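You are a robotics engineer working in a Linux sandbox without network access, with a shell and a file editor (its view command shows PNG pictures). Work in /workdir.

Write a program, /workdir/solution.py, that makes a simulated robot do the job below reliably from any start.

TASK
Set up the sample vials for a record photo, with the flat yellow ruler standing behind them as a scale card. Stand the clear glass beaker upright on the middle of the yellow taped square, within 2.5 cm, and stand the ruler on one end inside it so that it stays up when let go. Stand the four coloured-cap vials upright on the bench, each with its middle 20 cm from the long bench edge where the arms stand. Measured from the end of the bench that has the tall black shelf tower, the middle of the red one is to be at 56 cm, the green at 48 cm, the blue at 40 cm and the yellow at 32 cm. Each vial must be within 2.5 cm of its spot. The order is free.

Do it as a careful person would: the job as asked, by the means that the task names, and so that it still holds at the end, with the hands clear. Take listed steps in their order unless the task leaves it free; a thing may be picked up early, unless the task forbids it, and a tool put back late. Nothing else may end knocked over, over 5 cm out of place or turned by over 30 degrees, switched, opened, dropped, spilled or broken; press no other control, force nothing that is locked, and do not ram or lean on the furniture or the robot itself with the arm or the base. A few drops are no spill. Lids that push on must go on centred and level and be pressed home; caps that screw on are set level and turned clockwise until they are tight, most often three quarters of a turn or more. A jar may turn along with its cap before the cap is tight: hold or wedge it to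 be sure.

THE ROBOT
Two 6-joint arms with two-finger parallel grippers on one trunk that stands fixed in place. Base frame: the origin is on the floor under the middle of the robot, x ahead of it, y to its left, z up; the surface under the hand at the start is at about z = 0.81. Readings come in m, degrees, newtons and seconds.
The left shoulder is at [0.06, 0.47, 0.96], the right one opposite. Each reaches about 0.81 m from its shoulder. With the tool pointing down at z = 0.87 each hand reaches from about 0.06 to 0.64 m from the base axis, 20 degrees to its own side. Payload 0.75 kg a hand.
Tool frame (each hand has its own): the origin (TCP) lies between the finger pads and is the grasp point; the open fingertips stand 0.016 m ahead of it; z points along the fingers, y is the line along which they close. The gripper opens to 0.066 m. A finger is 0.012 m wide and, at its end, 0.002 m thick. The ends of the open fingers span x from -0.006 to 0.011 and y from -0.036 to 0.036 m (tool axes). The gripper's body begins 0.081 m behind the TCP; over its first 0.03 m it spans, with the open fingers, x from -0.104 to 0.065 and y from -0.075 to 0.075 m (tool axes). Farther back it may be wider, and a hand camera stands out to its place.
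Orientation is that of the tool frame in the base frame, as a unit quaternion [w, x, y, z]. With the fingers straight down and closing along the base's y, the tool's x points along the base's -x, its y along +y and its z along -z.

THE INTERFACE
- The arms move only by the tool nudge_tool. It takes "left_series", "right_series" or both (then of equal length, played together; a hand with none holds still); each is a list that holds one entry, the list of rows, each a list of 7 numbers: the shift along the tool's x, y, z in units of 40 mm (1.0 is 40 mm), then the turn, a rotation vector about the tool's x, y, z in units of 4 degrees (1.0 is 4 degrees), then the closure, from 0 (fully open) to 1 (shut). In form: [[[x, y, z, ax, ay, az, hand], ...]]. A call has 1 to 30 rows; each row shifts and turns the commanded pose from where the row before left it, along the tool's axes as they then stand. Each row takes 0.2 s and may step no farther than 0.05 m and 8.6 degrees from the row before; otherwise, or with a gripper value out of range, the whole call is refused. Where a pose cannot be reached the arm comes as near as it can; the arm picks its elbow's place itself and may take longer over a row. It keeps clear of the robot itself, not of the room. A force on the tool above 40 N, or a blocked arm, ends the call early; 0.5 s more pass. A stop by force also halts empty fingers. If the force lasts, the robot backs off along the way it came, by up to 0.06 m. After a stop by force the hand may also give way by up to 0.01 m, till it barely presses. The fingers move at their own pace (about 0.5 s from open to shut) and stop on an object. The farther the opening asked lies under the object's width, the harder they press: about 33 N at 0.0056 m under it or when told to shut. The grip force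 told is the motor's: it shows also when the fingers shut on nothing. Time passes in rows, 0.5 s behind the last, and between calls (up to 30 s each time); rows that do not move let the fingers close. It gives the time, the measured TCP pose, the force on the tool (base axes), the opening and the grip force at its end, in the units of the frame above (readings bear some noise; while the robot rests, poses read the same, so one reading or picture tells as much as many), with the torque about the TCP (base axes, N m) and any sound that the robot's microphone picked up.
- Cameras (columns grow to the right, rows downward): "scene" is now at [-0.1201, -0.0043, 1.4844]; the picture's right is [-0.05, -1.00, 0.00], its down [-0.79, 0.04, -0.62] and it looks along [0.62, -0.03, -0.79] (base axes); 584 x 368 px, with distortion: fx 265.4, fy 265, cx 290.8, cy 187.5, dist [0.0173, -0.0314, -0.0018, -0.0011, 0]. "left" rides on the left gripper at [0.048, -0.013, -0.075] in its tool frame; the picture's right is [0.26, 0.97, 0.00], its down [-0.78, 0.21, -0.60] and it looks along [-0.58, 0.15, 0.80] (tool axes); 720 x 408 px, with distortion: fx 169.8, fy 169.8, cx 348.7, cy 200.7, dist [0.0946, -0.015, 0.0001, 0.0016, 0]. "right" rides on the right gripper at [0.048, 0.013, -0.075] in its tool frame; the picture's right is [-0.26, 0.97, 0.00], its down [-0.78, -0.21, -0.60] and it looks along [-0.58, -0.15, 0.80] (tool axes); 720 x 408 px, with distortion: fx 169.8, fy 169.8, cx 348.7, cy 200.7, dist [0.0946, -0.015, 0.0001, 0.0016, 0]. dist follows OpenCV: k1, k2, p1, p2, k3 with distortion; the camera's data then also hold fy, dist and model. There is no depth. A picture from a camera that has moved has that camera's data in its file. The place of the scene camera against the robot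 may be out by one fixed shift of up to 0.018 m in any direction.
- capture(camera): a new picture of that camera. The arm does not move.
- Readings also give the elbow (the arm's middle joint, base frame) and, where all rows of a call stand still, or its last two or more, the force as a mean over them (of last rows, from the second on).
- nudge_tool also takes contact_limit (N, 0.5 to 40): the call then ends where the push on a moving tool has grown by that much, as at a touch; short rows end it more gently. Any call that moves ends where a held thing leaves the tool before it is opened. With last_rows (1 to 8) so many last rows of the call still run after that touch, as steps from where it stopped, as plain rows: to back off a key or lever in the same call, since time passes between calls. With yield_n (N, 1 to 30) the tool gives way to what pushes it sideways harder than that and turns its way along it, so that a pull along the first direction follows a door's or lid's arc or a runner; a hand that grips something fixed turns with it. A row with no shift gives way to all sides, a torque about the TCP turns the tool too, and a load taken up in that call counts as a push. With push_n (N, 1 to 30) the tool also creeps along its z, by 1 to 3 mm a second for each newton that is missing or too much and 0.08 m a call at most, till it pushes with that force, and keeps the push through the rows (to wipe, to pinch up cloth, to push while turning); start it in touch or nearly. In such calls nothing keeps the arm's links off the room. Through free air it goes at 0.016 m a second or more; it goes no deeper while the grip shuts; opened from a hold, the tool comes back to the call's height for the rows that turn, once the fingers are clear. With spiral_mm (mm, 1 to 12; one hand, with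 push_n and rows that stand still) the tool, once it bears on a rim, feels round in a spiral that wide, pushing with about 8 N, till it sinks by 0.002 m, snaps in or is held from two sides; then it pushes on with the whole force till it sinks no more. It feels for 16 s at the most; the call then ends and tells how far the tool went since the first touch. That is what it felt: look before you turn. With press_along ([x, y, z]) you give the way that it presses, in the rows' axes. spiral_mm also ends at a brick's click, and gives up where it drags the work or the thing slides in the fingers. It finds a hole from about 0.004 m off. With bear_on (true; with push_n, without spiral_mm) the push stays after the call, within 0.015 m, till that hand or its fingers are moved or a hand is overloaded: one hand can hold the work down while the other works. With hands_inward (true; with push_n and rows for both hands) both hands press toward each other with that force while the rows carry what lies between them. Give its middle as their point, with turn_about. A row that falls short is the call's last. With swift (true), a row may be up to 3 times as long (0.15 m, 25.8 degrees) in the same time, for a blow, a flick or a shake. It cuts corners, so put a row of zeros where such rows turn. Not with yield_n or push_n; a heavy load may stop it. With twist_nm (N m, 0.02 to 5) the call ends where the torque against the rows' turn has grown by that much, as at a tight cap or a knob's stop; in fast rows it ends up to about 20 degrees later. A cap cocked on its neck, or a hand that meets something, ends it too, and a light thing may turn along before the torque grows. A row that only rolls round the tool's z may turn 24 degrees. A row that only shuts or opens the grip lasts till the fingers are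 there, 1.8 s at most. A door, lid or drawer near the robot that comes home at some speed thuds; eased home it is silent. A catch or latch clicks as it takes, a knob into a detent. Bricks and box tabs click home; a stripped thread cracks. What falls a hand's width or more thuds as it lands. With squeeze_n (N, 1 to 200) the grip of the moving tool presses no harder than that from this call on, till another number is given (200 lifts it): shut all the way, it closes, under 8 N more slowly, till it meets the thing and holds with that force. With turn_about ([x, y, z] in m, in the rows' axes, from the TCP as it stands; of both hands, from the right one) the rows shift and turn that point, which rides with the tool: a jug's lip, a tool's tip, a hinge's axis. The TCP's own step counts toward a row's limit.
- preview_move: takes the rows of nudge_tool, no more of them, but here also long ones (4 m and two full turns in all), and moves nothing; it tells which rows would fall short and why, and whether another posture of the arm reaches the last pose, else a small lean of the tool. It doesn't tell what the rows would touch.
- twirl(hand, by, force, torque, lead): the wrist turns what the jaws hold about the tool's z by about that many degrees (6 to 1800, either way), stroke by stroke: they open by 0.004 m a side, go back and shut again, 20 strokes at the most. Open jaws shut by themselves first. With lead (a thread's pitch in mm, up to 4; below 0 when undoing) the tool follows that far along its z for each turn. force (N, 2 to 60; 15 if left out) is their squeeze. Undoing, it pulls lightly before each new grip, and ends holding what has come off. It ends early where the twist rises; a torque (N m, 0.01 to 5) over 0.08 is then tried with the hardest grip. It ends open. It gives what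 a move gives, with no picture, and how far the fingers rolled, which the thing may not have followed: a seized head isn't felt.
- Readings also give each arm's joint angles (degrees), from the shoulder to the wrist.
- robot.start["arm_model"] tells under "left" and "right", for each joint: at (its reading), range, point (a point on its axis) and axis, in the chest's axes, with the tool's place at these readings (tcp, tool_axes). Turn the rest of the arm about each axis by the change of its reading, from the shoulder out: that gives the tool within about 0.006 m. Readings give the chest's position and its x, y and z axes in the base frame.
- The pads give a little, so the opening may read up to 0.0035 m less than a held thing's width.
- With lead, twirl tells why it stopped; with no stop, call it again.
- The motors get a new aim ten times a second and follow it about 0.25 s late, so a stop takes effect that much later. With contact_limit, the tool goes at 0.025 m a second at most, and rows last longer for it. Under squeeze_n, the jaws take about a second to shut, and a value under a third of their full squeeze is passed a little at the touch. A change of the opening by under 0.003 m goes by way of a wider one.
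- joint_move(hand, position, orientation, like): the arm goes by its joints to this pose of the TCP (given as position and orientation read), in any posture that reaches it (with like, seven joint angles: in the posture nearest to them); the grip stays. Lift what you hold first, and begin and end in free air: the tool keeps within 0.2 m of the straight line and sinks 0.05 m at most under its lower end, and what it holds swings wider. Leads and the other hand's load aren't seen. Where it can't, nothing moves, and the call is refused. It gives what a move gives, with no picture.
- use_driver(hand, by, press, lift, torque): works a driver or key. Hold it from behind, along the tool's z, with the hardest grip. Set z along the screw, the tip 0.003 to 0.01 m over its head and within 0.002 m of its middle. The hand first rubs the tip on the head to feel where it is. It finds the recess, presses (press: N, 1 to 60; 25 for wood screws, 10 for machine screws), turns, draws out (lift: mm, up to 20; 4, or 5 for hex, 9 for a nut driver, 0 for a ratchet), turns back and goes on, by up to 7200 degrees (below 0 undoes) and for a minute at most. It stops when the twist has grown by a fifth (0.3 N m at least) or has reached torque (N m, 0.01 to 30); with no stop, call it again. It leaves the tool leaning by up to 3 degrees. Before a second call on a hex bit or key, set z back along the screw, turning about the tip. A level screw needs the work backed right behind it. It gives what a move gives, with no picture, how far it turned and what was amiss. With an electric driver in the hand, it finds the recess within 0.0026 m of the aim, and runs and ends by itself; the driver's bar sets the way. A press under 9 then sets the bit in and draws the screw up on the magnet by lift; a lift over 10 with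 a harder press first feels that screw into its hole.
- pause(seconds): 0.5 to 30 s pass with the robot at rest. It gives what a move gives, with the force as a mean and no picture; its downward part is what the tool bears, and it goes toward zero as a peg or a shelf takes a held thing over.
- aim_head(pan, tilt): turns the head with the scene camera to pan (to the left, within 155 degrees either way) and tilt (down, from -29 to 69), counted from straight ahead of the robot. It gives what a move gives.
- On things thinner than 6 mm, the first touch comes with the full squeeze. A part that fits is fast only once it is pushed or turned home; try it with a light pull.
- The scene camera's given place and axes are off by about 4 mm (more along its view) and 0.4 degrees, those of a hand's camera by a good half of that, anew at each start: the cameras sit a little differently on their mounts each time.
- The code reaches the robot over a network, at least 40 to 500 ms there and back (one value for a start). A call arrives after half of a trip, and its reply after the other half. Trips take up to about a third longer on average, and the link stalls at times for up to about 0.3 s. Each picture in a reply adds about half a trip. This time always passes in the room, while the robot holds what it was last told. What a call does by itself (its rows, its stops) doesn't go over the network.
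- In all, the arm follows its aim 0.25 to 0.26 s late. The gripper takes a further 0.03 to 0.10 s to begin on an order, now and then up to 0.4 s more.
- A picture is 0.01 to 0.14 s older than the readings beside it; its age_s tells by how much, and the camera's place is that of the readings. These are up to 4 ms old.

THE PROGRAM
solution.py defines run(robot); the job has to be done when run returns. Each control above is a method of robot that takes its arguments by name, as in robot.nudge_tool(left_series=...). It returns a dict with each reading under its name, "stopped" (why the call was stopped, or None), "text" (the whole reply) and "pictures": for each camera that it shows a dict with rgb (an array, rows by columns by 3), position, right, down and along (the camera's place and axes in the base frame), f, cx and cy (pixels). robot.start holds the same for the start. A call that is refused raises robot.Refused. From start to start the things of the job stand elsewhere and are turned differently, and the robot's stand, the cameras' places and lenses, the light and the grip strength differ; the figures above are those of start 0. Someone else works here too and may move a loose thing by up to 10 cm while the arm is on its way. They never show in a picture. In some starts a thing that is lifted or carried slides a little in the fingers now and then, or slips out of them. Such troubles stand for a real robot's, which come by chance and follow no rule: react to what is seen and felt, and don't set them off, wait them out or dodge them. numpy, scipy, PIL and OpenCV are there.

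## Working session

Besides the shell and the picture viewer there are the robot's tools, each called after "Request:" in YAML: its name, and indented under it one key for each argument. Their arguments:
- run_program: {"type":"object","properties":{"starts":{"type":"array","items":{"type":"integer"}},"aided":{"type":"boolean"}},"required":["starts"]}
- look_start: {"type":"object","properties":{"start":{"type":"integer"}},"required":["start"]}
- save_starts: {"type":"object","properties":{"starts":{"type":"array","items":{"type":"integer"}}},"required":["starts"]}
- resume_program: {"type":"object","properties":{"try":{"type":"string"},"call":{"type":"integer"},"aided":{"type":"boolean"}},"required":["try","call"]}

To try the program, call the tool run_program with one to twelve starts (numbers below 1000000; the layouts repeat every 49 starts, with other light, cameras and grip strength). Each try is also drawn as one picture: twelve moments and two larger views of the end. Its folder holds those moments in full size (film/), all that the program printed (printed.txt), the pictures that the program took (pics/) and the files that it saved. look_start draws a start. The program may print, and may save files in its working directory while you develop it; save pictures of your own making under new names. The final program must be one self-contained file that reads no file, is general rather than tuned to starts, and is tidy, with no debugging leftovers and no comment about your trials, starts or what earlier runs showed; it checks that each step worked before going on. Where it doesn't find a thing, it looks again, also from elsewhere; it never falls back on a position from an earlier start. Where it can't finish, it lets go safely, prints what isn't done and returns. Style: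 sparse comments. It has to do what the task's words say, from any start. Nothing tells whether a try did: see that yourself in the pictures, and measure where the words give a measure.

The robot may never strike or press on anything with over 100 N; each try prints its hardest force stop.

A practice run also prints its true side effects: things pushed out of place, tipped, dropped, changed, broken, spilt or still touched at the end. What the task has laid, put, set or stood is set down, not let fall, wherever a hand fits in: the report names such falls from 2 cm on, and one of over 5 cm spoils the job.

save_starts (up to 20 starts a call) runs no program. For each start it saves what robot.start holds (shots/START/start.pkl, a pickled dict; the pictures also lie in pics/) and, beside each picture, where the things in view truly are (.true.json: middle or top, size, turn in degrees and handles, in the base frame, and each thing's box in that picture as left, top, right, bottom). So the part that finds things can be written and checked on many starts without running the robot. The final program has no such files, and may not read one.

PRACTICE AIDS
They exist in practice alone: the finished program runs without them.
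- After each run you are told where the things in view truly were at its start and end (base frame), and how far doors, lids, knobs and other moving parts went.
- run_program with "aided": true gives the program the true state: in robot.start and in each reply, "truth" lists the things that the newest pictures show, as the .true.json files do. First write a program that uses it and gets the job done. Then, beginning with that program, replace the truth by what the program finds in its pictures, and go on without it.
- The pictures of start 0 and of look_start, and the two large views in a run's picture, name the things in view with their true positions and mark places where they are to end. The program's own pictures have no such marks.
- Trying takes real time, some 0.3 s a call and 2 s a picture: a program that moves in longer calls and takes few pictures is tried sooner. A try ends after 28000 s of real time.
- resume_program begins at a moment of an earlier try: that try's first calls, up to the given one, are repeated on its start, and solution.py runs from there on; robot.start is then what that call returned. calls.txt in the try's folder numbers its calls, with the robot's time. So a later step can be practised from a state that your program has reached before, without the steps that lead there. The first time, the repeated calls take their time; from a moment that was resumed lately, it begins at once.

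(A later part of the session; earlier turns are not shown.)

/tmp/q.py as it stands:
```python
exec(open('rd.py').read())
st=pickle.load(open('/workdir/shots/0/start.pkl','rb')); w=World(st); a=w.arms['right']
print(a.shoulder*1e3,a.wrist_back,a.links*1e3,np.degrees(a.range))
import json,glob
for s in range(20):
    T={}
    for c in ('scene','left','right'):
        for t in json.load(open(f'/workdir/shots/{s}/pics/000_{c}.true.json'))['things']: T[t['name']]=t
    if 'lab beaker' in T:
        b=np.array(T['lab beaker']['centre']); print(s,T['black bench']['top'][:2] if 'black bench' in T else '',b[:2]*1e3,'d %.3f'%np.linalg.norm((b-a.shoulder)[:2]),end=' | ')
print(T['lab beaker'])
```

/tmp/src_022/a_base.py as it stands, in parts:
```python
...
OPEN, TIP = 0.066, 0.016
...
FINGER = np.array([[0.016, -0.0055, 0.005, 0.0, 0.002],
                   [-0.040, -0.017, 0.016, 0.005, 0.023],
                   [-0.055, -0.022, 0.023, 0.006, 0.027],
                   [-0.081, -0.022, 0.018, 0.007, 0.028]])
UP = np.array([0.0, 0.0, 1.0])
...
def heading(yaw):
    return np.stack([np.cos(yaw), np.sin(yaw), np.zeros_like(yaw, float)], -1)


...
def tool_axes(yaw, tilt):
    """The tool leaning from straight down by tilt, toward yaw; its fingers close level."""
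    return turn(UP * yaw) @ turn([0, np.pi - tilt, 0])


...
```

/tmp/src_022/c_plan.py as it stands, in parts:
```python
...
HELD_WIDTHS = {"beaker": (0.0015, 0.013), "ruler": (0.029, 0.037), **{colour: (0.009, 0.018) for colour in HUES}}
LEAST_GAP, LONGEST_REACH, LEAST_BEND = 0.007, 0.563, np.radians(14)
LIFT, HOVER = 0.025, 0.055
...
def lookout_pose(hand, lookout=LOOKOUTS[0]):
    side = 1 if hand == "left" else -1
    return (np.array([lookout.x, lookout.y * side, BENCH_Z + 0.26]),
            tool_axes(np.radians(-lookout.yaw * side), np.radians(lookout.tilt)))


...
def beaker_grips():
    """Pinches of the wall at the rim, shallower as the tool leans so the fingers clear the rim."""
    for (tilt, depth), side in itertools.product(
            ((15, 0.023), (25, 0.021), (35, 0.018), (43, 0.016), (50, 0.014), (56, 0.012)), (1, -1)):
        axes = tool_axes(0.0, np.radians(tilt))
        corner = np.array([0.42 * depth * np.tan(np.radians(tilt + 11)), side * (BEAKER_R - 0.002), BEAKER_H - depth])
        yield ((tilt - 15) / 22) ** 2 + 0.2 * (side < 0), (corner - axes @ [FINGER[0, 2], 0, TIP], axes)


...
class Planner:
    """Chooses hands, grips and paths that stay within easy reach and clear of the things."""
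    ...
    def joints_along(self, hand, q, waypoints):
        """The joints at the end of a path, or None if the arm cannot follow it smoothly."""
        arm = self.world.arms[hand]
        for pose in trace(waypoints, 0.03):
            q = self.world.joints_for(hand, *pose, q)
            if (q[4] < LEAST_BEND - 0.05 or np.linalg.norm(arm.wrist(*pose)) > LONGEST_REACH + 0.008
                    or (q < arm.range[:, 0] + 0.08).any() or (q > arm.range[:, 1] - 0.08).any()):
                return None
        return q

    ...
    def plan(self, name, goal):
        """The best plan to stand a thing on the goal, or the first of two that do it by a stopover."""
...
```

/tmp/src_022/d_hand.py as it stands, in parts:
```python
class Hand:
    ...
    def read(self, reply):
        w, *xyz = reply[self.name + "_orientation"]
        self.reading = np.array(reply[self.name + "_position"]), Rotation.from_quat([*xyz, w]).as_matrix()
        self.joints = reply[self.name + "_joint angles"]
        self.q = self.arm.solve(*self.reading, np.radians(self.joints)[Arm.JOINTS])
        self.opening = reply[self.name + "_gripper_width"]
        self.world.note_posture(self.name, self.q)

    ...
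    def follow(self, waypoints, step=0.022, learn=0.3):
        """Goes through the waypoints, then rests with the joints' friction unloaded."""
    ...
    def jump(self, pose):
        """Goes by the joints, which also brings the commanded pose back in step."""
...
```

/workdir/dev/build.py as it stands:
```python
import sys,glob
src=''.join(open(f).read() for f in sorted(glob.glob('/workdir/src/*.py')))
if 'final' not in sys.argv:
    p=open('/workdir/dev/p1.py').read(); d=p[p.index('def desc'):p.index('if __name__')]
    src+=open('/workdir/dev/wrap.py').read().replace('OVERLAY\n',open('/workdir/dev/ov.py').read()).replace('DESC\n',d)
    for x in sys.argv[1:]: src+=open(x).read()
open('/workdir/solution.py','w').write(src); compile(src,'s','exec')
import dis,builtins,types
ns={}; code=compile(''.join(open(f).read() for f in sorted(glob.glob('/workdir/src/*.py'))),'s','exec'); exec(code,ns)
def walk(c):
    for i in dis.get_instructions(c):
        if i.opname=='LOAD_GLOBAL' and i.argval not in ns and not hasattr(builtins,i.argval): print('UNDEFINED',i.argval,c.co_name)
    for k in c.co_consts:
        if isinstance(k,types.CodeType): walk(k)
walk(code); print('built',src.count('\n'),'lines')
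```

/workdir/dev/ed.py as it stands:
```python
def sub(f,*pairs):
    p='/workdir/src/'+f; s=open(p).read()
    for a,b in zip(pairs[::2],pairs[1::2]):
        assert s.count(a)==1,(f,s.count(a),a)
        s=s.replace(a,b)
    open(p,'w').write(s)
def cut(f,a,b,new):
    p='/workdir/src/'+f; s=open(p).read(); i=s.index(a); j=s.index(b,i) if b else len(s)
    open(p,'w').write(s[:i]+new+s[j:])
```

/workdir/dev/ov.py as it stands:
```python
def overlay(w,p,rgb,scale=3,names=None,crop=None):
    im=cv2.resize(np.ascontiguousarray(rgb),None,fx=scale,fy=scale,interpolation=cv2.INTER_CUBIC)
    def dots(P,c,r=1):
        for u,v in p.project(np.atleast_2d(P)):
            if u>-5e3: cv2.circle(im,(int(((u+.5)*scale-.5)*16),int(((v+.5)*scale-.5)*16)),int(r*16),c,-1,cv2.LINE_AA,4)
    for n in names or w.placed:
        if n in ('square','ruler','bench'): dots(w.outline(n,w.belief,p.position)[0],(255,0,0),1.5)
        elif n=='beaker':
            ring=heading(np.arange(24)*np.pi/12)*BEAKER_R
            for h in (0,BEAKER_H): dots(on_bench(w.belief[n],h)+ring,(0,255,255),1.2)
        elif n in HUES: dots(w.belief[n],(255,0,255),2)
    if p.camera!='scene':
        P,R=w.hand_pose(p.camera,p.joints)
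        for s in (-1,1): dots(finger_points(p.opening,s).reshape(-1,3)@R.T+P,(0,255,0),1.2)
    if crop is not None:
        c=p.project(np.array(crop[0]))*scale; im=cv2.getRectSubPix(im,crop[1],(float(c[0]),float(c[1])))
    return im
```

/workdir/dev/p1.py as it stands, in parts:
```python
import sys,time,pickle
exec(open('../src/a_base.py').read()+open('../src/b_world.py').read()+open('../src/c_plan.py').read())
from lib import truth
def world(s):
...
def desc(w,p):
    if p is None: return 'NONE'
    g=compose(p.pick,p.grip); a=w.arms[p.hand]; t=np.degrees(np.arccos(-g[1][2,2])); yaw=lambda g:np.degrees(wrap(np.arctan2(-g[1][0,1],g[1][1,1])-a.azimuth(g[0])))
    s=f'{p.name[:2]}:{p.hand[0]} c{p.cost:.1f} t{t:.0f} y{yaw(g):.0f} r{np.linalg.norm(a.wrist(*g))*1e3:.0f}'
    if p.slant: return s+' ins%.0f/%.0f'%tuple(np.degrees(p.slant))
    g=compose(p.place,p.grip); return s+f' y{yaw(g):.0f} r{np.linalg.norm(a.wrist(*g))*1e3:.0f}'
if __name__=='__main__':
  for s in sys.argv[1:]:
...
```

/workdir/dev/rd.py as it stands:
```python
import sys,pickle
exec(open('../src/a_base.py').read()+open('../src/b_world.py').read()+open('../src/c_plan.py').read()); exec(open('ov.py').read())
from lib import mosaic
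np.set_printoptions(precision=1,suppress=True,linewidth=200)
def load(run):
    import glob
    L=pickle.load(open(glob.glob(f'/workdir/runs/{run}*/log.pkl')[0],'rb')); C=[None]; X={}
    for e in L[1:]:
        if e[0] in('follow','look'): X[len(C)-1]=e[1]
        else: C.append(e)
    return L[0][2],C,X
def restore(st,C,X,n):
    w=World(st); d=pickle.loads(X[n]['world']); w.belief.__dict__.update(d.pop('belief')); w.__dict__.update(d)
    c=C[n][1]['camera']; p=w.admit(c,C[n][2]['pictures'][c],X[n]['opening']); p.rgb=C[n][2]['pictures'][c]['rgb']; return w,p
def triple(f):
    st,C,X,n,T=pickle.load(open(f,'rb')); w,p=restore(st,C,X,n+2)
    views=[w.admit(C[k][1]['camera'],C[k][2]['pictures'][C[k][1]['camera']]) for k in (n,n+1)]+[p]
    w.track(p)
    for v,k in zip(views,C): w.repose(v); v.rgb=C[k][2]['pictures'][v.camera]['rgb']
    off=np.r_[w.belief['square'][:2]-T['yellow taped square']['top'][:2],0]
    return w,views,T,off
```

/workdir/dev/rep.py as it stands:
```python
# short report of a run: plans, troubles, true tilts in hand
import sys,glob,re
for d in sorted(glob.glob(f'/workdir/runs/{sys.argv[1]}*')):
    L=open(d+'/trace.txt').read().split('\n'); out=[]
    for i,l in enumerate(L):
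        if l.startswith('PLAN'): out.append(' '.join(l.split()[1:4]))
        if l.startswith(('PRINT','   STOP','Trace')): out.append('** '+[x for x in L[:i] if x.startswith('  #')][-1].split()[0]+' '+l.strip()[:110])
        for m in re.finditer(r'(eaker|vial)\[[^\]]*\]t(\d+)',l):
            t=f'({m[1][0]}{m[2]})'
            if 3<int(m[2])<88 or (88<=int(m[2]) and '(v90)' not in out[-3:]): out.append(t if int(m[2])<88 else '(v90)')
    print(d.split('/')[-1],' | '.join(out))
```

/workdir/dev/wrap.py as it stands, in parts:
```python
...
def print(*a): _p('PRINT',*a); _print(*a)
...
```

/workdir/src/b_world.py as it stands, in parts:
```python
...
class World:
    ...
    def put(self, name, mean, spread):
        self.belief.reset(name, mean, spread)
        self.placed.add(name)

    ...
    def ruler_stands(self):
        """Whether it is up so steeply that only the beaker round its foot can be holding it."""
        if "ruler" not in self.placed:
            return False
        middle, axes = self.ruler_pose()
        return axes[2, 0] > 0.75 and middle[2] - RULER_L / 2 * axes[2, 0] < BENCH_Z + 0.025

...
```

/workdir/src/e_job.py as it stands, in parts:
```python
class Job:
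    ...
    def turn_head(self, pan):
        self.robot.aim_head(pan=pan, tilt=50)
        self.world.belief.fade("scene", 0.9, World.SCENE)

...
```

```bash
cd /workdir/dev; cp /tmp/q.py q.py; sed -i "s/T\['black bench'\]\['top'\]\[:2\] if 'black bench' in T else ''/[t['top'][0] for n,t in T.items() if 'square' in n]/" q.py; python3 q.py
```

```text
[  59.9 -470.1  959.9] 0.19971234313381833 [305.9 300. ] [[-175.  175.]
 [-104.   70.]
 [   2.  178.]
 [-175.  175.]
 [-105.  126.]
 [-175.  175.]]
0 [0.542] [ 651. -142.] d 0.676 | 1 [0.542] [ 576. -223.] d 0.572 | 2 [0.542] [506. -64.] d 0.603 | 3 [0.592] [ 699. -184.] d 0.700 | 4 [0.542] [ 637. -193.] d 0.640 | 5 [0.542] [ 579. -147.] d 0.611 | 6 [0.542] [ 456. -114.] d 0.533 | 7 [0.542] [ 623. -271.] d 0.597 | 8 [0.542] [ 530. -124.] d 0.584 | 9 [0.542] [ 493. -164.] d 0.530 | 10 [0.542] [ 553. -153.] d 0.586 | 11 [0.542] [ 707. -234.] d 0.689 | 12 [0.542] [558. -62.] d 0.644 | 13 [0.542] [445. -49.] d 0.571 | 14 [0.542] [ 601. -265.] d 0.579 | 15 [0.542] [512. -44.] d 0.621 | 16 [0.542] [519. -27.] d 0.638 | 17 [0.542] [ 629. -122.] d 0.667 | 18 [0.542] [ 633. -205.] d 0.631 | 19 [0.542] [ 560. -146.] d 0.596 | {'name': 'lab beaker', 'centre': [0.56, -0.146, 0.857], 'size': [0.075, 0.071, 0.095], 'yaw': 158.0, 'tilt': 0, 'foot_top_z': [0.81, 0.905], 'box': [365, 203, 396, 249]}
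```

```bash
cd /workdir/dev; cat > x5.py <<'E'

def _run(robot):
    job=Job(robot); w=job.world; h=job.hands['right']; job.turn_head(-3)
    for x in job.hands.values(): x.jump(lookout_pose(x.name))
    a=h.arm; az=np.radians(30)
    for tilt in (56,64):
        R=tool_axes(az,np.radians(tilt))
        for reach in (.54,.563,.575,.585,.592,.598,.603):
            wrist=a.shoulder+np.sqrt(reach**2-.15**2)*heading(az)+.15*UP
            pose=(wrist+a.wrist_back*R[:,2],R)
            try: h.follow([pose],.02)
            except Exception as e: print(e)
            print(tilt,reach,'got %.3f'%np.linalg.norm(a.wrist(*h.pose)),(h.pose[0]-pose[0])*1e3,np.degrees(h.q),'cmd %.3f'%np.linalg.norm(a.wrist(*h.command)),_S['last']['text'][:90].split('time_s')[0])
E
python3 build.py x5.py
```

```text
built 1714 lines
```

Request:
run_program:
  starts: [101]
  aided: true

```text
start 101: the program ran to its end; ended at 37 s after 17 calls; force stops 0; side effects: none; picture: runs/023_start101/film.png
truly, at the start (base frame, m): sample vial middle [0.472, 0.241, 0.833], turned 31.0 degrees; black bench top [0.638, 0.165, 0.81], turned -90.0 degrees; sample vial middle [0.554, 0.215, 0.833], turned 8.0 degrees; lab beaker middle [0.699, -0.184, 0.857], turned -77.0 degrees; yellow taped square top [0.592, -0.01, 0.81], turned -90.0 degrees; ruler middle [0.38, -0.007, 0.811], turned -83.0 degrees; sample vial middle [0.453, -0.269, 0.833], turned -53.0 degrees; sample vial middle [0.525, -0.264, 0.833], turned -60.0 degrees; hundred gram test weight middle [0.657, 0.692, 0.835], turned -90.0 degrees; fifty gram test weight middle [0.657, 0.657, 0.831], turned -90.0 degrees; twenty gram test weight middle [0.657, 0.626, 0.827], turned -90.0 degrees; test weight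 stand middle [0.657, 0.66, 0.818], turned -90.0 degrees
truly, at the end (base frame, m): sample vial middle [0.472, 0.241, 0.833], turned 31.0 degrees; black bench top [0.638, 0.165, 0.81], turned -90.0 degrees; sample vial middle [0.554, 0.215, 0.833], turned 8.0 degrees; lab beaker middle [0.699, -0.184, 0.857], turned -77.0 degrees; yellow taped square top [0.592, -0.01, 0.81], turned -90.0 degrees; ruler middle [0.38, -0.007, 0.811], turned -83.0 degrees; sample vial middle [0.453, -0.269, 0.833], turned -53.0 degrees; sample vial middle [0.525, -0.264, 0.833], turned -60.0 degrees; microplate lid middle [0.649, 0.14, 0.823], turned -90.0 degrees; microplate middle [0.649, 0.14, 0.817], turned -90.0 degrees; front clamp jaw middle [0.93, 0.163, 0.925], slid to -0.0011 (shut -0.001, open 0.003); glass vial middle [0.951, 0.163, 0.962], turned -60.0 degrees; rear clamp jaw middle [0.973, 0.163, 0.925], slid to -0.0011 (shut -0.001, open 0.003); vial clamp module middle [0.958, 0.163, 0.875], turned -90.0 degrees; air hose middle [1.064, 0.108, 0.838]; vial holder block middle [1.112, -0.024, 0.836], turned -90.0 degrees
truly, parts that move: front clamp jaw slides from -1 (shut) to 3 (open) mm: -1.1 at the start, -1.1 to -1.1 on the way, -1.1 at the end; rear clamp jaw slides from -1 (shut) to 3 (open) mm: -1.1 at the start, -1.1 to -1.1 on the way, -1.1 at the end
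56 0.54 got 0.541 [ 1.7  0.8 -3.9] [29.9 36.6 64.6  0.6 23.  -0.7] cmd 0.541 
56 0.563 got 0.563 [-0.3 -0.3 -2.5] [30.  42.  54.6  0.2 27.8 -0.4] cmd 0.563 
56 0.575 got 0.575 [0.1 0.1 1.7] [30.  45.4 47.7 -0.1 30.8 -0.1] cmd 0.575 
56 0.585 got 0.586 [ 0.4  0.8 -3.8] [30.  49.6 40.7  0.  34.2 -0.1] cmd 0.585 
56 0.592 got 0.592 [-0.   1.  -1.9] [30.  52.3 35.4  0.2 36.6 -0.3] cmd 0.592 
56 0.598 got 0.599 [ 0.1 -0.9  9.6] [30.  54.9 28.3 -0.4 40.3  0.4] cmd 0.598 
56 0.603 got 0.603 [-0.8  0.4  4.2] [30.  58.5 22.3  0.4 43.  -0.3] cmd 0.603 
64 0.54 got 0.541 [1.6 1.4 4.5] [30.  36.1 64.5  0.8 14.7 -0.7] cmd 0.540 
64 0.563 got 0.562 [-1.  -0.4 -5.9] [30.  41.9 55.3  0.5 19.4 -0.6] cmd 0.563 
64 0.575 got 0.574 [-0.4 -0.8 -4.7] [30.  45.5 48.5 -0.  22.5 -0.1] cmd 0.575 
64 0.585 got 0.585 [ 0.4  0.  -5. ] [30.  49.3 41.6 -0.1 25.5 -0. ] cmd 0.585 
64 0.592 got 0.593 [ 1.9 -0.5 -5.1] [30.  52.7 35.  -1.2 28.6  0.8] cmd 0.592 
64 0.598 got 0.597 [-0.2  0.9 -9.1] [30.1 55.4 30.5  0.1 30.6  0.1] cmd 0.598 
64 0.603 got 0.603 [ 0.2 -0.3 -7. ] [30.  59.4 22.1 -0.3 35.3 -0.1] cmd 0.603
```

```bash
cd /workdir/dev; python3 - <<E
from ed import *
sub('c_plan.py','0.007, 0.563, np','0.007, 0.601, np',
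'> LONGEST_REACH + 0.008','> LONGEST_REACH + 0.002',
'(50, 0.014), (56, 0.012)), (1, -1)):','(50, 0.014), (56, 0.012),\n             (62, 0.009), (68, 0.007)), (1, -1)):')
E
cat > p4.py <<'E'
exec(open('p1.py').read().split("if __name__")[0])
w=world('3'); pl=Planner(w); a=w.arms['right']
for d in (.72,.74,.76,.77,.78,.787,.795):
    w.put('beaker',(a.shoulder+d*heading(np.radians(21)))[:2],[1e-3]*2); t=time.time()
    p=pl.plan('beaker',w.belief['square'][:2]); print(d,desc(w,p),p and p.place[0].round(2),'%.0fs'%(time.time()-t))
E
python3 p4.py; python3 p1.py 0 3 11 17 13 7
```

```text
0.72 be:r c9.8 t68 y22 r542 y22 r525 [ 0.59 -0.01  0.81] 8s
0.74 be:r c12.5 t68 y22 r562 y22 r525 [ 0.59 -0.01  0.81] 8s
0.76 be:r c16.2 t68 y22 r582 y22 r525 [ 0.59 -0.01  0.81] 7s
0.77 be:r c17.8 t68 y10 r585 y22 r525 [ 0.59 -0.01  0.81] 7s
0.78 NONE None 10s
0.787 NONE None 1s
0.795 NONE None 0s
0 be:r c4.6 t50 y9 r526 y21 r488 | ru:r c2.1 t8 y40 r515 ins8/26 | bl:r c0.0 t20 y0 r370 y0 r459 | ye:r c0.0 t20 y0 r419 y0 r407 | gr:l c0.6 t35 y-36 r470 y0 r499 | re:l c0.0 t20 y0 r393 y0 r488 4s
3 be:r c8.0 t68 y21 r522 y22 r525 | ru:r c7.7 t12 y42 r534 ins24/21 | bl:r c0.4 t28 y-24 r361 y0 r501 | ye:r c0.0 t20 y0 r445 y0 r476 | gr:l c0.4 t35 y-24 r454 y-12 r496 | re:l c0.0 t20 y0 r408 y0 r489 4s
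11 be:r c5.5 t56 y21 r530 y33 r431 | ru:r c0.6 t0 y55 r365 ins0/26 | bl:r c0.1 t20 y-24 r303 y0 r395 | ye:r c0.0 t20 y0 r373 y0 r354 | gr:r c4.0 t40 y12 r542 y-36 r412 | re:l c1.0 t35 y24 r458 y0 r515 4s
17 be:r c6.6 t62 y21 r497 y22 r532 | ru:l c1.1 t4 y-39 r442 ins-16/26 | bl:r c0.6 t28 y-36 r329 y0 r506 | ye:r c0.0 t20 y0 r363 y0 r473 | gr:l c0.0 t20 y0 r346 y0 r473 | re:l c0.1 t10 y0 r305 y0 r455 4s
13 be:l c3.1 t50 y21 r501 y21 r501 | ru:l c1.0 t4 y-32 r445 ins-16/26 | bl:r c0.6 t28 y-24 r349 y0 r506 | ye:r c0.0 t20 y0 r433 y0 r473 | gr:l c0.0 t20 y0 r423 y0 r473 | re:l c0.0 t20 y0 r342 y0 r419 5s
7 be:r c3.9 t50 y33 r466 y21 r521 | ru:l c3.1 t8 y-10 r493 ins-24/21 | bl:r c0.2 t20 y-24 r302 y0 r495 | ye:r c0.0 t20 y0 r372 y0 r439 | gr:l c0.2 t28 y24 r384 y0 r482 | re:l c0.0 t20 y0 r355 y0 r452 4s
```

```bash
cd /workdir/dev; python3 - <<E
from ed import *
sub('c_plan.py','''(50, 0.014), (56, 0.012),
             (62, 0.009), (68, 0.007)), (1, -1)):''','''(50, 0.014), (56, 0.012), (62, 0.010)), (1, -1)):''',
'''        yield ((tilt - 15) / 22) ** 2 + 0.2 * (side < 0), (corner - axes @ [FINGER[0, 2], 0, TIP], axes)''',
'''        cost = ((tilt - 15) / 22) ** 2 + 0.2 * (side < 0) + 8 * (depth < 0.012)
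        yield cost, (corner - axes @ [FINGER[0, 2], 0, TIP], axes)''')
E
python3 p4.py; python3 p1.py 0 3 11 17
cat > x6.py <<'E'

_goal=Job.goal; _stage=[0]
def goal(s,name):
    if name!='beaker': return _goal(s,name)
    w=s.world; sq=_goal(s,name)
    G=[(w.arms['right'].shoulder+0.755*heading(np.radians(23)))[:2], sq+[-0.01,-0.04], sq]
    if _stage[0]==0 and 'beaker' in w.placed and np.linalg.norm(w.belief['beaker']-G[0])<.025: _stage[0]=1
    if _stage[0]==1 and w.ruler_stands(): _stage[0]=2
    return G[_stage[0]]
Job.goal=goal
_done=Job.is_done
def is_done(s,name,*a):
    if name=='beaker': s.goal(name)
    return _done(s,name,*a)
Job.is_done=is_done
Job.ORDER=("beaker","ruler")
E
python3 build.py x6.py
```

```text
0.72 be:r c12.2 t56 y9 r556 y22 r545 [ 0.59 -0.01  0.81] 6s
0.74 be:r c15.4 t56 y10 r576 y22 r545 [ 0.59 -0.01  0.81] 4s
0.76 be:r c25.0 t62 y10 r584 y22 r534 [ 0.59 -0.01  0.81] 4s
0.77 be:r c27.1 t62 y10 r594 y22 r534 [ 0.59 -0.01  0.81] 3s
0.78 NONE None 0s
0.787 NONE None 0s
0.795 NONE None 0s
0 be:r c4.6 t50 y9 r526 y21 r488 | ru:r c2.1 t8 y40 r515 ins8/26 | bl:r c0.0 t20 y0 r370 y0 r459 | ye:r c0.0 t20 y0 r419 y0 r407 | gr:l c0.6 t35 y-36 r470 y0 r499 | re:l c0.0 t20 y0 r393 y0 r488 3s
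3 be:r c9.9 t56 y22 r541 y22 r545 | ru:r c7.7 t12 y42 r534 ins24/21 | bl:r c0.4 t28 y-24 r361 y0 r501 | ye:r c0.0 t20 y0 r445 y0 r476 | gr:l c0.4 t35 y-24 r454 y-12 r496 | re:l c0.0 t20 y0 r408 y0 r489 9s
11 be:r c5.5 t56 y21 r530 y33 r431 | ru:r c0.6 t0 y55 r365 ins0/26 | bl:r c0.1 t20 y-24 r303 y0 r395 | ye:r c0.0 t20 y0 r373 y0 r354 | gr:r c4.0 t40 y12 r542 y-36 r412 | re:l c1.0 t35 y24 r458 y0 r515 4s
17 be:r c7.3 t56 y21 r509 y22 r543 | ru:l c1.1 t4 y-39 r442 ins-16/26 | bl:r c0.6 t28 y-36 r329 y0 r506 | ye:r c0.0 t20 y0 r363 y0 r473 | gr:l c0.0 t20 y0 r346 y0 r473 | re:l c0.1 t10 y0 r305 y0 r455 2s
built 1718 lines
```

Request:
run_program:
  starts: [98,109,115,52]
  aided: true

```text
start 98: the program ran to its end; ended at 271 s after 121 calls; force stops 0; side effects: ruler was dropped, not set down; picture: runs/024_start98/film.png
truly, at the start (base frame, m): sample vial middle [0.427, 0.199, 0.833], turned -168.0 degrees; black bench top [0.588, 0.115, 0.81], turned -90.0 degrees; sample vial middle [0.516, 0.15, 0.833], turned -90.0 degrees; lab beaker middle [0.651, -0.142, 0.857], turned 162.0 degrees; yellow taped square top [0.542, -0.06, 0.81], turned -90.0 degrees; ruler middle [0.388, -0.049, 0.811], turned 92.0 degrees; sample vial middle [0.455, -0.294, 0.833], turned 142.0 degrees; sample vial middle [0.501, -0.275, 0.833], turned -62.0 degrees; microplate lid middle [0.608, 0.09, 0.823], turned -90.0 degrees; microplate middle [0.608, 0.09, 0.817], turned -90.0 degrees
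truly, at the end (base frame, m): sample vial middle [0.427, 0.199, 0.833], turned -168.0 degrees; black bench top [0.588, 0.115, 0.81], turned -90.0 degrees; sample vial middle [0.516, 0.15, 0.833], turned -90.0 degrees; lab beaker middle [0.536, -0.105, 0.857], turned 170.0 degrees; yellow taped square top [0.542, -0.06, 0.81], turned -90.0 degrees; ruler middle [0.671, -0.032, 0.827], turned 7.0 degrees; sample vial middle [0.455, -0.294, 0.833], turned 142.0 degrees; sample vial middle [0.501, -0.275, 0.833], turned -62.0 degrees; microplate middle [0.615, 0.435, 0.817], turned -89.0 degrees; vial rack middle [0.621, 0.26, 0.824], turned -90.0 degrees; twenty gram test weight middle [0.616, 0.576, 0.827], turned -90.0 degrees; fifty gram test weight middle [0.616, 0.607, 0.831], turned -90.0 degrees
truly, parts that move: front clamp jaw slides from -1 (shut) to 3 (open) mm: -1.1 at the start, -1.1 to -1.1 on the way, -1.1 at the end; rear clamp jaw slides from -1 (shut) to 3 (open) mm: -1.1 at the start, -1.1 to -1.1 on the way, -1.1 at the end; air pump switch turns from 0 (shut) to 90 (open) degrees: 0 at the start, 0 to 0 on the way, 0 at the end; clamp valve turns from 0 (shut) to 90 (open) degrees: 0 at the start, 0 to 0 on the way, 0 at the end; shaker heat dial turns from -60 (shut) to 60 (open) degrees: -60 at the start, -60 to -60 on the way, -60 at the end
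ruler: the right arm was stopped: stopped in row 4 (right hand): the held thing left the tool; the commanded pose is now the measured one
not in place: ruler

start 109: the program ran to its end; ended at 270 s after 110 calls; force stops 0; side effects: none; picture: runs/024_start109/film.png
truly, at the start (base frame, m): sample vial middle [0.427, 0.046, 0.833], turned 111.0 degrees; black bench top [0.588, 0.015, 0.81], turned -90.0 degrees; sample vial middle [0.496, 0.038, 0.833], turned 172.0 degrees; lab beaker middle [0.707, -0.234, 0.857], turned 55.0 degrees; yellow taped square top [0.542, -0.16, 0.81], turned -90.0 degrees; ruler middle [0.336, -0.241, 0.811], turned -85.0 degrees; sample vial middle [0.404, -0.378, 0.833], turned 61.0 degrees; sample vial middle [0.486, -0.378, 0.833], turned 44.0 degrees
truly, at the end (base frame, m): sample vial middle [0.427, 0.046, 0.833], turned 111.0 degrees; black bench top [0.588, 0.015, 0.81], turned -90.0 degrees; sample vial middle [0.496, 0.038, 0.833], turned 172.0 degrees; lab beaker middle [0.542, -0.159, 0.857], turned 70.0 degrees; yellow taped square top [0.542, -0.16, 0.81], turned -90.0 degrees; ruler middle [0.59, -0.177, 0.951], turned 158.0 degrees; sample vial middle [0.404, -0.378, 0.833], turned 61.0 degrees; sample vial middle [0.486, -0.378, 0.833], turned 44.0 degrees; twenty gram test weight middle [0.612, 0.476, 0.827], turned -90.0 degrees; fifty gram test weight middle [0.612, 0.507, 0.831], turned -90.0 degrees; microplate middle [0.612, 0.335, 0.817], turned -88.0 degrees; hundred gram test weight middle [0.612, 0.542, 0.835], turned -90.0 degrees; test weight stand middle [0.612, 0.51, 0.818], turned -90.0 degrees
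truly, parts that move: front clamp jaw slides from -1 (shut) to 3 (open) mm: -1.1 at the start, -1.1 to -1.1 on the way, -1.1 at the end; rear clamp jaw slides from -1 (shut) to 3 (open) mm: -1.1 at the start, -1.1 to -1.1 on the way, -1.1 at the end
everything is in place

start 115: the program ran to its end; ended at 528 s after 209 calls; force stops 6, the hardest at 50 N; side effects: none; picture: runs/024_start115/film.png
truly, at the start (base frame, m): sample vial middle [0.339, 0.297, 0.833], turned 32.0 degrees; black bench top [0.588, 0.215, 0.81], turned -90.0 degrees; sample vial middle [0.413, 0.265, 0.833], turned 156.0 degrees; lab beaker middle [0.629, -0.122, 0.857], turned 159.0 degrees; yellow taped square top [0.542, 0.04, 0.81], turned -90.0 degrees; ruler middle [0.288, 0.083, 0.811], turned 82.0 degrees; sample vial middle [0.341, -0.191, 0.833], turned 56.0 degrees; sample vial middle [0.382, -0.192, 0.833], turned -135.0 degrees; microplate lid middle [0.513, 0.19, 0.823], turned -90.0 degrees; microplate middle [0.513, 0.19, 0.817], turned -90.0 degrees
truly, at the end (base frame, m): sample vial middle [0.339, 0.297, 0.833], turned 32.0 degrees; black bench top [0.588, 0.215, 0.81], turned -90.0 degrees; sample vial middle [0.413, 0.265, 0.833], turned 156.0 degrees; lab beaker middle [0.744, -0.148, 0.857], turned 148.0 degrees; yellow taped square top [0.542, 0.04, 0.81], turned -90.0 degrees; ruler middle [0.288, 0.083, 0.811], turned 82.0 degrees; sample vial middle [0.341, -0.191, 0.833], turned 56.0 degrees; sample vial middle [0.382, -0.192, 0.833], turned -135.0 degrees; vial rack middle [0.526, 0.36, 0.824], turned -90.0 degrees; microplate middle [0.521, 0.535, 0.817], turned -88.0 degrees; microplate lid middle [0.513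, 0.19, 0.823], turned -90.0 degrees; microplate middle [0.513, 0.19, 0.817], turned -90.0 degrees; twenty gram test weight middle [0.521, 0.676, 0.827], turned -90.0 degrees; fifty gram test weight middle [0.521, 0.707, 0.831], turned -90.0 degrees; test weight stand middle [0.521, 0.71, 0.818], turned -90.0 degrees
truly, parts that move: front clamp jaw slides from -1 (shut) to 3 (open) mm: -1.1 at the start, -1.1 to -1.1 on the way, -1.1 at the end; rear clamp jaw slides from -1 (shut) to 3 (open) mm: -1.1 at the start, -1.1 to -1.1 on the way, -1.1 at the end; clamp valve turns from 0 (shut) to 90 (open) degrees: 0 at the start, 0 to 0 on the way, 0 at the end; air pump switch turns from 0 (shut) to 90 (open) degrees: 0 at the start, 0 to 0 on the way, 0 at the end
beaker: the right arm was stopped: stopped in row 11 (right hand): the force on the tool passed its limit at 49 N (the readings are from after the stop); the commanded pose is now the measured one
beaker: the right arm was stopped: stopped in row 12 (right hand): the force on the tool passed its limit at 47 N (the readings are from after the stop); the commanded pose is now the measured one
beaker: the right arm was stopped: stopped in row 11 (right hand): the force on the tool passed its limit at 50 N (the readings are from after the stop); the commanded pose is now the measured one
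beaker: the right arm was stopped: stopped in row 9 (right hand): the force on the tool passed its limit at 48 N (the readings are from after the stop); the commanded pose is now the measured one
beaker: the right arm was stopped: stopped in row 10 (right hand): the held thing left the tool; the commanded pose is now the measured one
beaker: the right arm did not follow its path
not in place: beaker, ruler

start 52: the program ran to its end; ended at 411 s after 175 calls; force stops 0; side effects: none; picture: runs/024_start52/film.png
truly, at the start (base frame, m): sample vial middle [0.472, 0.241, 0.833], turned 31.0 degrees; black bench top [0.638, 0.165, 0.81], turned -90.0 degrees; sample vial middle [0.554, 0.215, 0.833], turned 8.0 degrees; lab beaker middle [0.699, -0.184, 0.857], turned -77.0 degrees; yellow taped square top [0.592, -0.01, 0.81], turned -90.0 degrees; ruler middle [0.38, -0.007, 0.811], turned -83.0 degrees; sample vial middle [0.453, -0.269, 0.833], turned -53.0 degrees; sample vial middle [0.525, -0.264, 0.833], turned -60.0 degrees
truly, at the end (base frame, m): sample vial middle [0.472, 0.241, 0.833], turned 31.0 degrees; black bench top [0.638, 0.165, 0.81], turned -90.0 degrees; sample vial middle [0.554, 0.215, 0.833], turned 8.0 degrees; lab beaker middle [0.588, -0.013, 0.857], turned -65.0 degrees; yellow taped square top [0.592, -0.01, 0.81], turned -90.0 degrees; ruler middle [0.638, -0.006, 0.952], turned -170.0 degrees; sample vial middle [0.453, -0.269, 0.833], turned -53.0 degrees; sample vial middle [0.525, -0.264, 0.833], turned -60.0 degrees; microplate middle [0.657, 0.485, 0.817], turned -88.0 degrees
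truly, parts that move: front clamp jaw slides from -1 (shut) to 3 (open) mm: -1.1 at the start, -1.1 to -1.1 on the way, -1.1 at the end; rear clamp jaw slides from -1 (shut) to 3 (open) mm: -1.1 at the start, -1.1 to -1.1 on the way, -1.1 at the end
ruler: the right arm was stopped: stopped in row 9 (right hand): the held thing left the tool; the commanded pose is now the measured one
ruler: the right arm was stopped: stopped in row 13 (right hand): the held thing left the tool; the commanded pose is now the measured one
everything is in place
```

```bash
cd /workdir/dev; python3 rep.py 024 | cut -c1-900; for r in 98 52; do echo; grep -n -B14 -A3 "STOP" ../runs/024_start$r/trace.txt | grep -v "T $" | cut -c1-170; grep PLAN ../runs/024_start$r/trace.txt; done
```

```text
024_start109 be:r c18.4 t56 | be:r c22.6 t62 | ru:r c0.6 t0 | be:r c1.0 t25 | NONE | ** #110 PRINT everything is in place
024_start115 be:r c15.8 t56 | ** #22 STOP time_s: 61.5 | ** #22 PRINT beaker: the right arm was stopped: stopped in row 11 (right hand): the force on the tool passed its limi | be:r c16.0 t56 | ** #43 STOP time_s: 124.6 | ** #43 PRINT beaker: the right arm was stopped: stopped in row 12 (right hand): the force on the tool passed its limi | be:r c16.9 t56 | ** #65 STOP time_s: 184.8 | ** #65 PRINT beaker: the right arm was stopped: stopped in row 11 (right hand): the force on the tool passed its limi | be:r c17.4 t56 | ** #89 STOP time_s: 252.3 | ** #89 PRINT beaker: the right arm was stopped: stopped in row 9 (right hand): the force on the tool passed its limit | be:r c18.3 t56 | ** #114 STOP time_s: 320.3 | ** #114 PRINT beaker: the right arm was stopped: stopped in row 10 (right hand): the held thing left the tool; the com | be:r c24.8 t56 | be:r c15.5 t56 | ** #160 PRINT beaker: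 the r
024_start52 be:r c18.2 t56 | (e8) | be:r c16.2 t56 | ru:r c4.7 t12 | ** #83 STOP time_s: 202.1 | ** #83 PRINT ruler: the right arm was stopped: stopped in row 9 (right hand): the held thing left the tool; the comma | ru:r c4.8 t12 | ** #105 STOP time_s: 255.0 | ** #105 PRINT ruler: the right arm was stopped: stopped in row 13 (right hand): the held thing left the tool; the comm | ru:r c4.3 t12 | be:r c6.6 t56 | NONE | ** #175 PRINT everything is in place
024_start98 be:r c16.3 t56 | be:r c14.8 t56 | (e7) | ru:r c1.8 t4 | ** #73 STOP time_s: 176.1 | ** #73 PRINT ruler: the right arm was stopped: stopped in row 4 (right hand): the held thing left the tool; the comma | NONE | NONE | NONE | NONE | ** #121 PRINT not in place: ruler

110-  #63 see right sq1.0 ru1.0 be0.8 re1.0 gr1.0
111-  #64 r to [388. -53. 871.] err [-0.6  0.3  0.8] rot 0.2 F [-8. -8. -3.] w 56.0 (0.008, 0.7)
112-  #65 r to [388. -53. 838.] err [-1.1 -0.3 -0.7] rot 0.3 F [-6. -8. -3.] w 56.0 (0.008,)
114-  #66 see right sq0.7 ru1.0 be0.8 re1.0 gr1.0
115-  #67 r to [388. -52. 820.] err [0.5 0.3 5.6] rot 0.3 F [-4. -5. -3.] w 55.6 (0.005, 0.0)
116-  #68 r jaws 0.0 -> 32.9 31.7 [388.7 -50.3 827.8]
117-  #69 r to [389. -50. 853.] err [ 0.6 -0.1  2. ] rot 0.1 F [-8. -9. -3.] w 32.9 (0.008,)
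118-  #71 r to [ 480. -108. 1088.] err [ 1.1 -0.6 -1.1] rot 0.4 F [ 1.  2. -3.] w 31.6 (0.018,)
119-      T ruler[ 500 -110 1085]t77
120-  #72 see right ru0.9
121-      T ruler[ 500 -110 1085]t77
122-  #73 see scene sq1.0 ru0.6 be0.8 re1.0 ye0.0 gr1.0 bl0.0
123:   STOP time_s: 176.1
124-left_position: [0.2999, 0.4108, 1.0706]
125-left_orientation: [0.332, 0.358, 0.862, -0.135]
126-left_contact_force: [0.9, 0.1, 0.1]
PLAN be:r c16.3 t56 y21 r517 y10 r591
PLAN be:r c14.8 t56 y10 r590 y33 r455
PLAN ru:r c1.8 t4 y40 r524 ins-0/26
PLAN NONE
PLAN NONE
PLAN NONE
PLAN NONE

121-PLAN ru:r c4.7 t12 y41 r529 ins15/26
122-  #74 r to [380. -25. 912.] err [0.6 1.6 4.2] rot 0.2 F [6. 7. 0.] w 66.0 (0.03,)
124-  #75 see right sq1.0 ru1.0 be0.8 re1.0
125-  #76 r jaws 0.056 -> 55.9 0.0 [379.  -24.3 921. ]
126-  #77 r to [378. -15. 882.] err [ 1.3 -0.   1.8] rot 0.4 F [-5. -9. -4.] w 55.9 (0.015,)
128-  #78 see right sq1.0 ru1.0 be0.8 re1.0
129-  #79 r to [378. -15. 872.] err [-0.  -0.4  1. ] rot 0.2 F [ 2.  3. -2.] w 55.9 (0.008, 0.7)
130-  #80 r to [378. -15. 839.] err [ 1.   1.1 -2.6] rot 0.2 F [ 9. 13. -1.] w 55.9 (0.008,)
132-  #81 see right sq1.0 ru1.0 be0.8 re1.0
133-  #82 r to [378. -15. 821.] err [0.6 0.1 4.5] rot 0.6 F [4. 4. 4.] w 55.8 (0.005, 0.0)
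134-  #83 r jaws 0.0 -> 32.7 26.5 [378.2 -13.4 825.5]
135:   STOP time_s: 202.1
136-left_position: [0.2925, 0.4105, 1.0628]
137-left_orientation: [0.313, 0.369, 0.867, -0.119]
138-left_contact_force: [0.3, -0.5, -0.7]
--
164-  #94 see right sq1.0 ru1.0 be0.8 re1.0
165-  #95 r jaws 0.056 -> 55.9 0.1 [378.  -25.1 916.5]
166-  #96 r to [378. -14. 882.] err [ 0.3  1.6 -0.4] rot 0.5 F [ 9. 11.  2.] w 55.9 (0.015,)
168-  #97 see right sq1.0 ru1.0 be0.8 re1.0
169-  #98 r to [378. -14. 872.] err [-2.   0.2 -3.9] rot 0.4 F [-3. -2. -4.] w 55.9 (0.008, 0.7)
170-  #99 r to [378. -14. 872.] err [-0.1  2.5  1.4] rot 0.3 F [ 6.  8. -0.] w 55.9 (0.008, 0.7)
171-  #100 r to [378. -14. 839.] err [-0.   0.6  0.1] rot 0.3 F [ 1.  2. -0.] w 55.9 (0.008,)
173-  #101 see right sq1.0 ru1.0 be0.8 re1.0
174-  #102 r to [378. -14. 837.] err [0.1 0.  1. ] rot 0.2 F [-4. -6. -0.] w 55.9 (0.008, 0.7)
175-  #103 r to [378. -14. 821.] err [0.7 0.2 4.2] rot 0.3 F [2. 1. 6.] w 56.6 (0.005, 0.0)
176-  #104 r jaws 0.0 -> 32.9 26.1 [377.8 -13.  825.2]
177-  #105 r to [378. -13. 850.] err [-1.  -0.7 -2.6] rot 0.2 F [ 4.  5. -1.] w 32.9 (0.008,)
178:   STOP time_s: 255.0
179-left_position: [0.2925, 0.4105, 1.0628]
180-left_orientation: [0.313, 0.368, 0.867, -0.118]
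181-left_contact_force: [0.0, 0.0, -0.5]
PLAN be:r c18.2 t56 y22 r539 y10 r591
PLAN be:r c16.2 t56 y10 r593 y21 r508
PLAN ru:r c4.7 t12 y41 r529 ins15/26
PLAN ru:r c4.8 t12 y42 r530 ins15/26
PLAN ru:r c4.3 t12 y37 r525 ins15/26
PLAN be:r c6.6 t56 y21 r488 y22 r539
PLAN NONE
```

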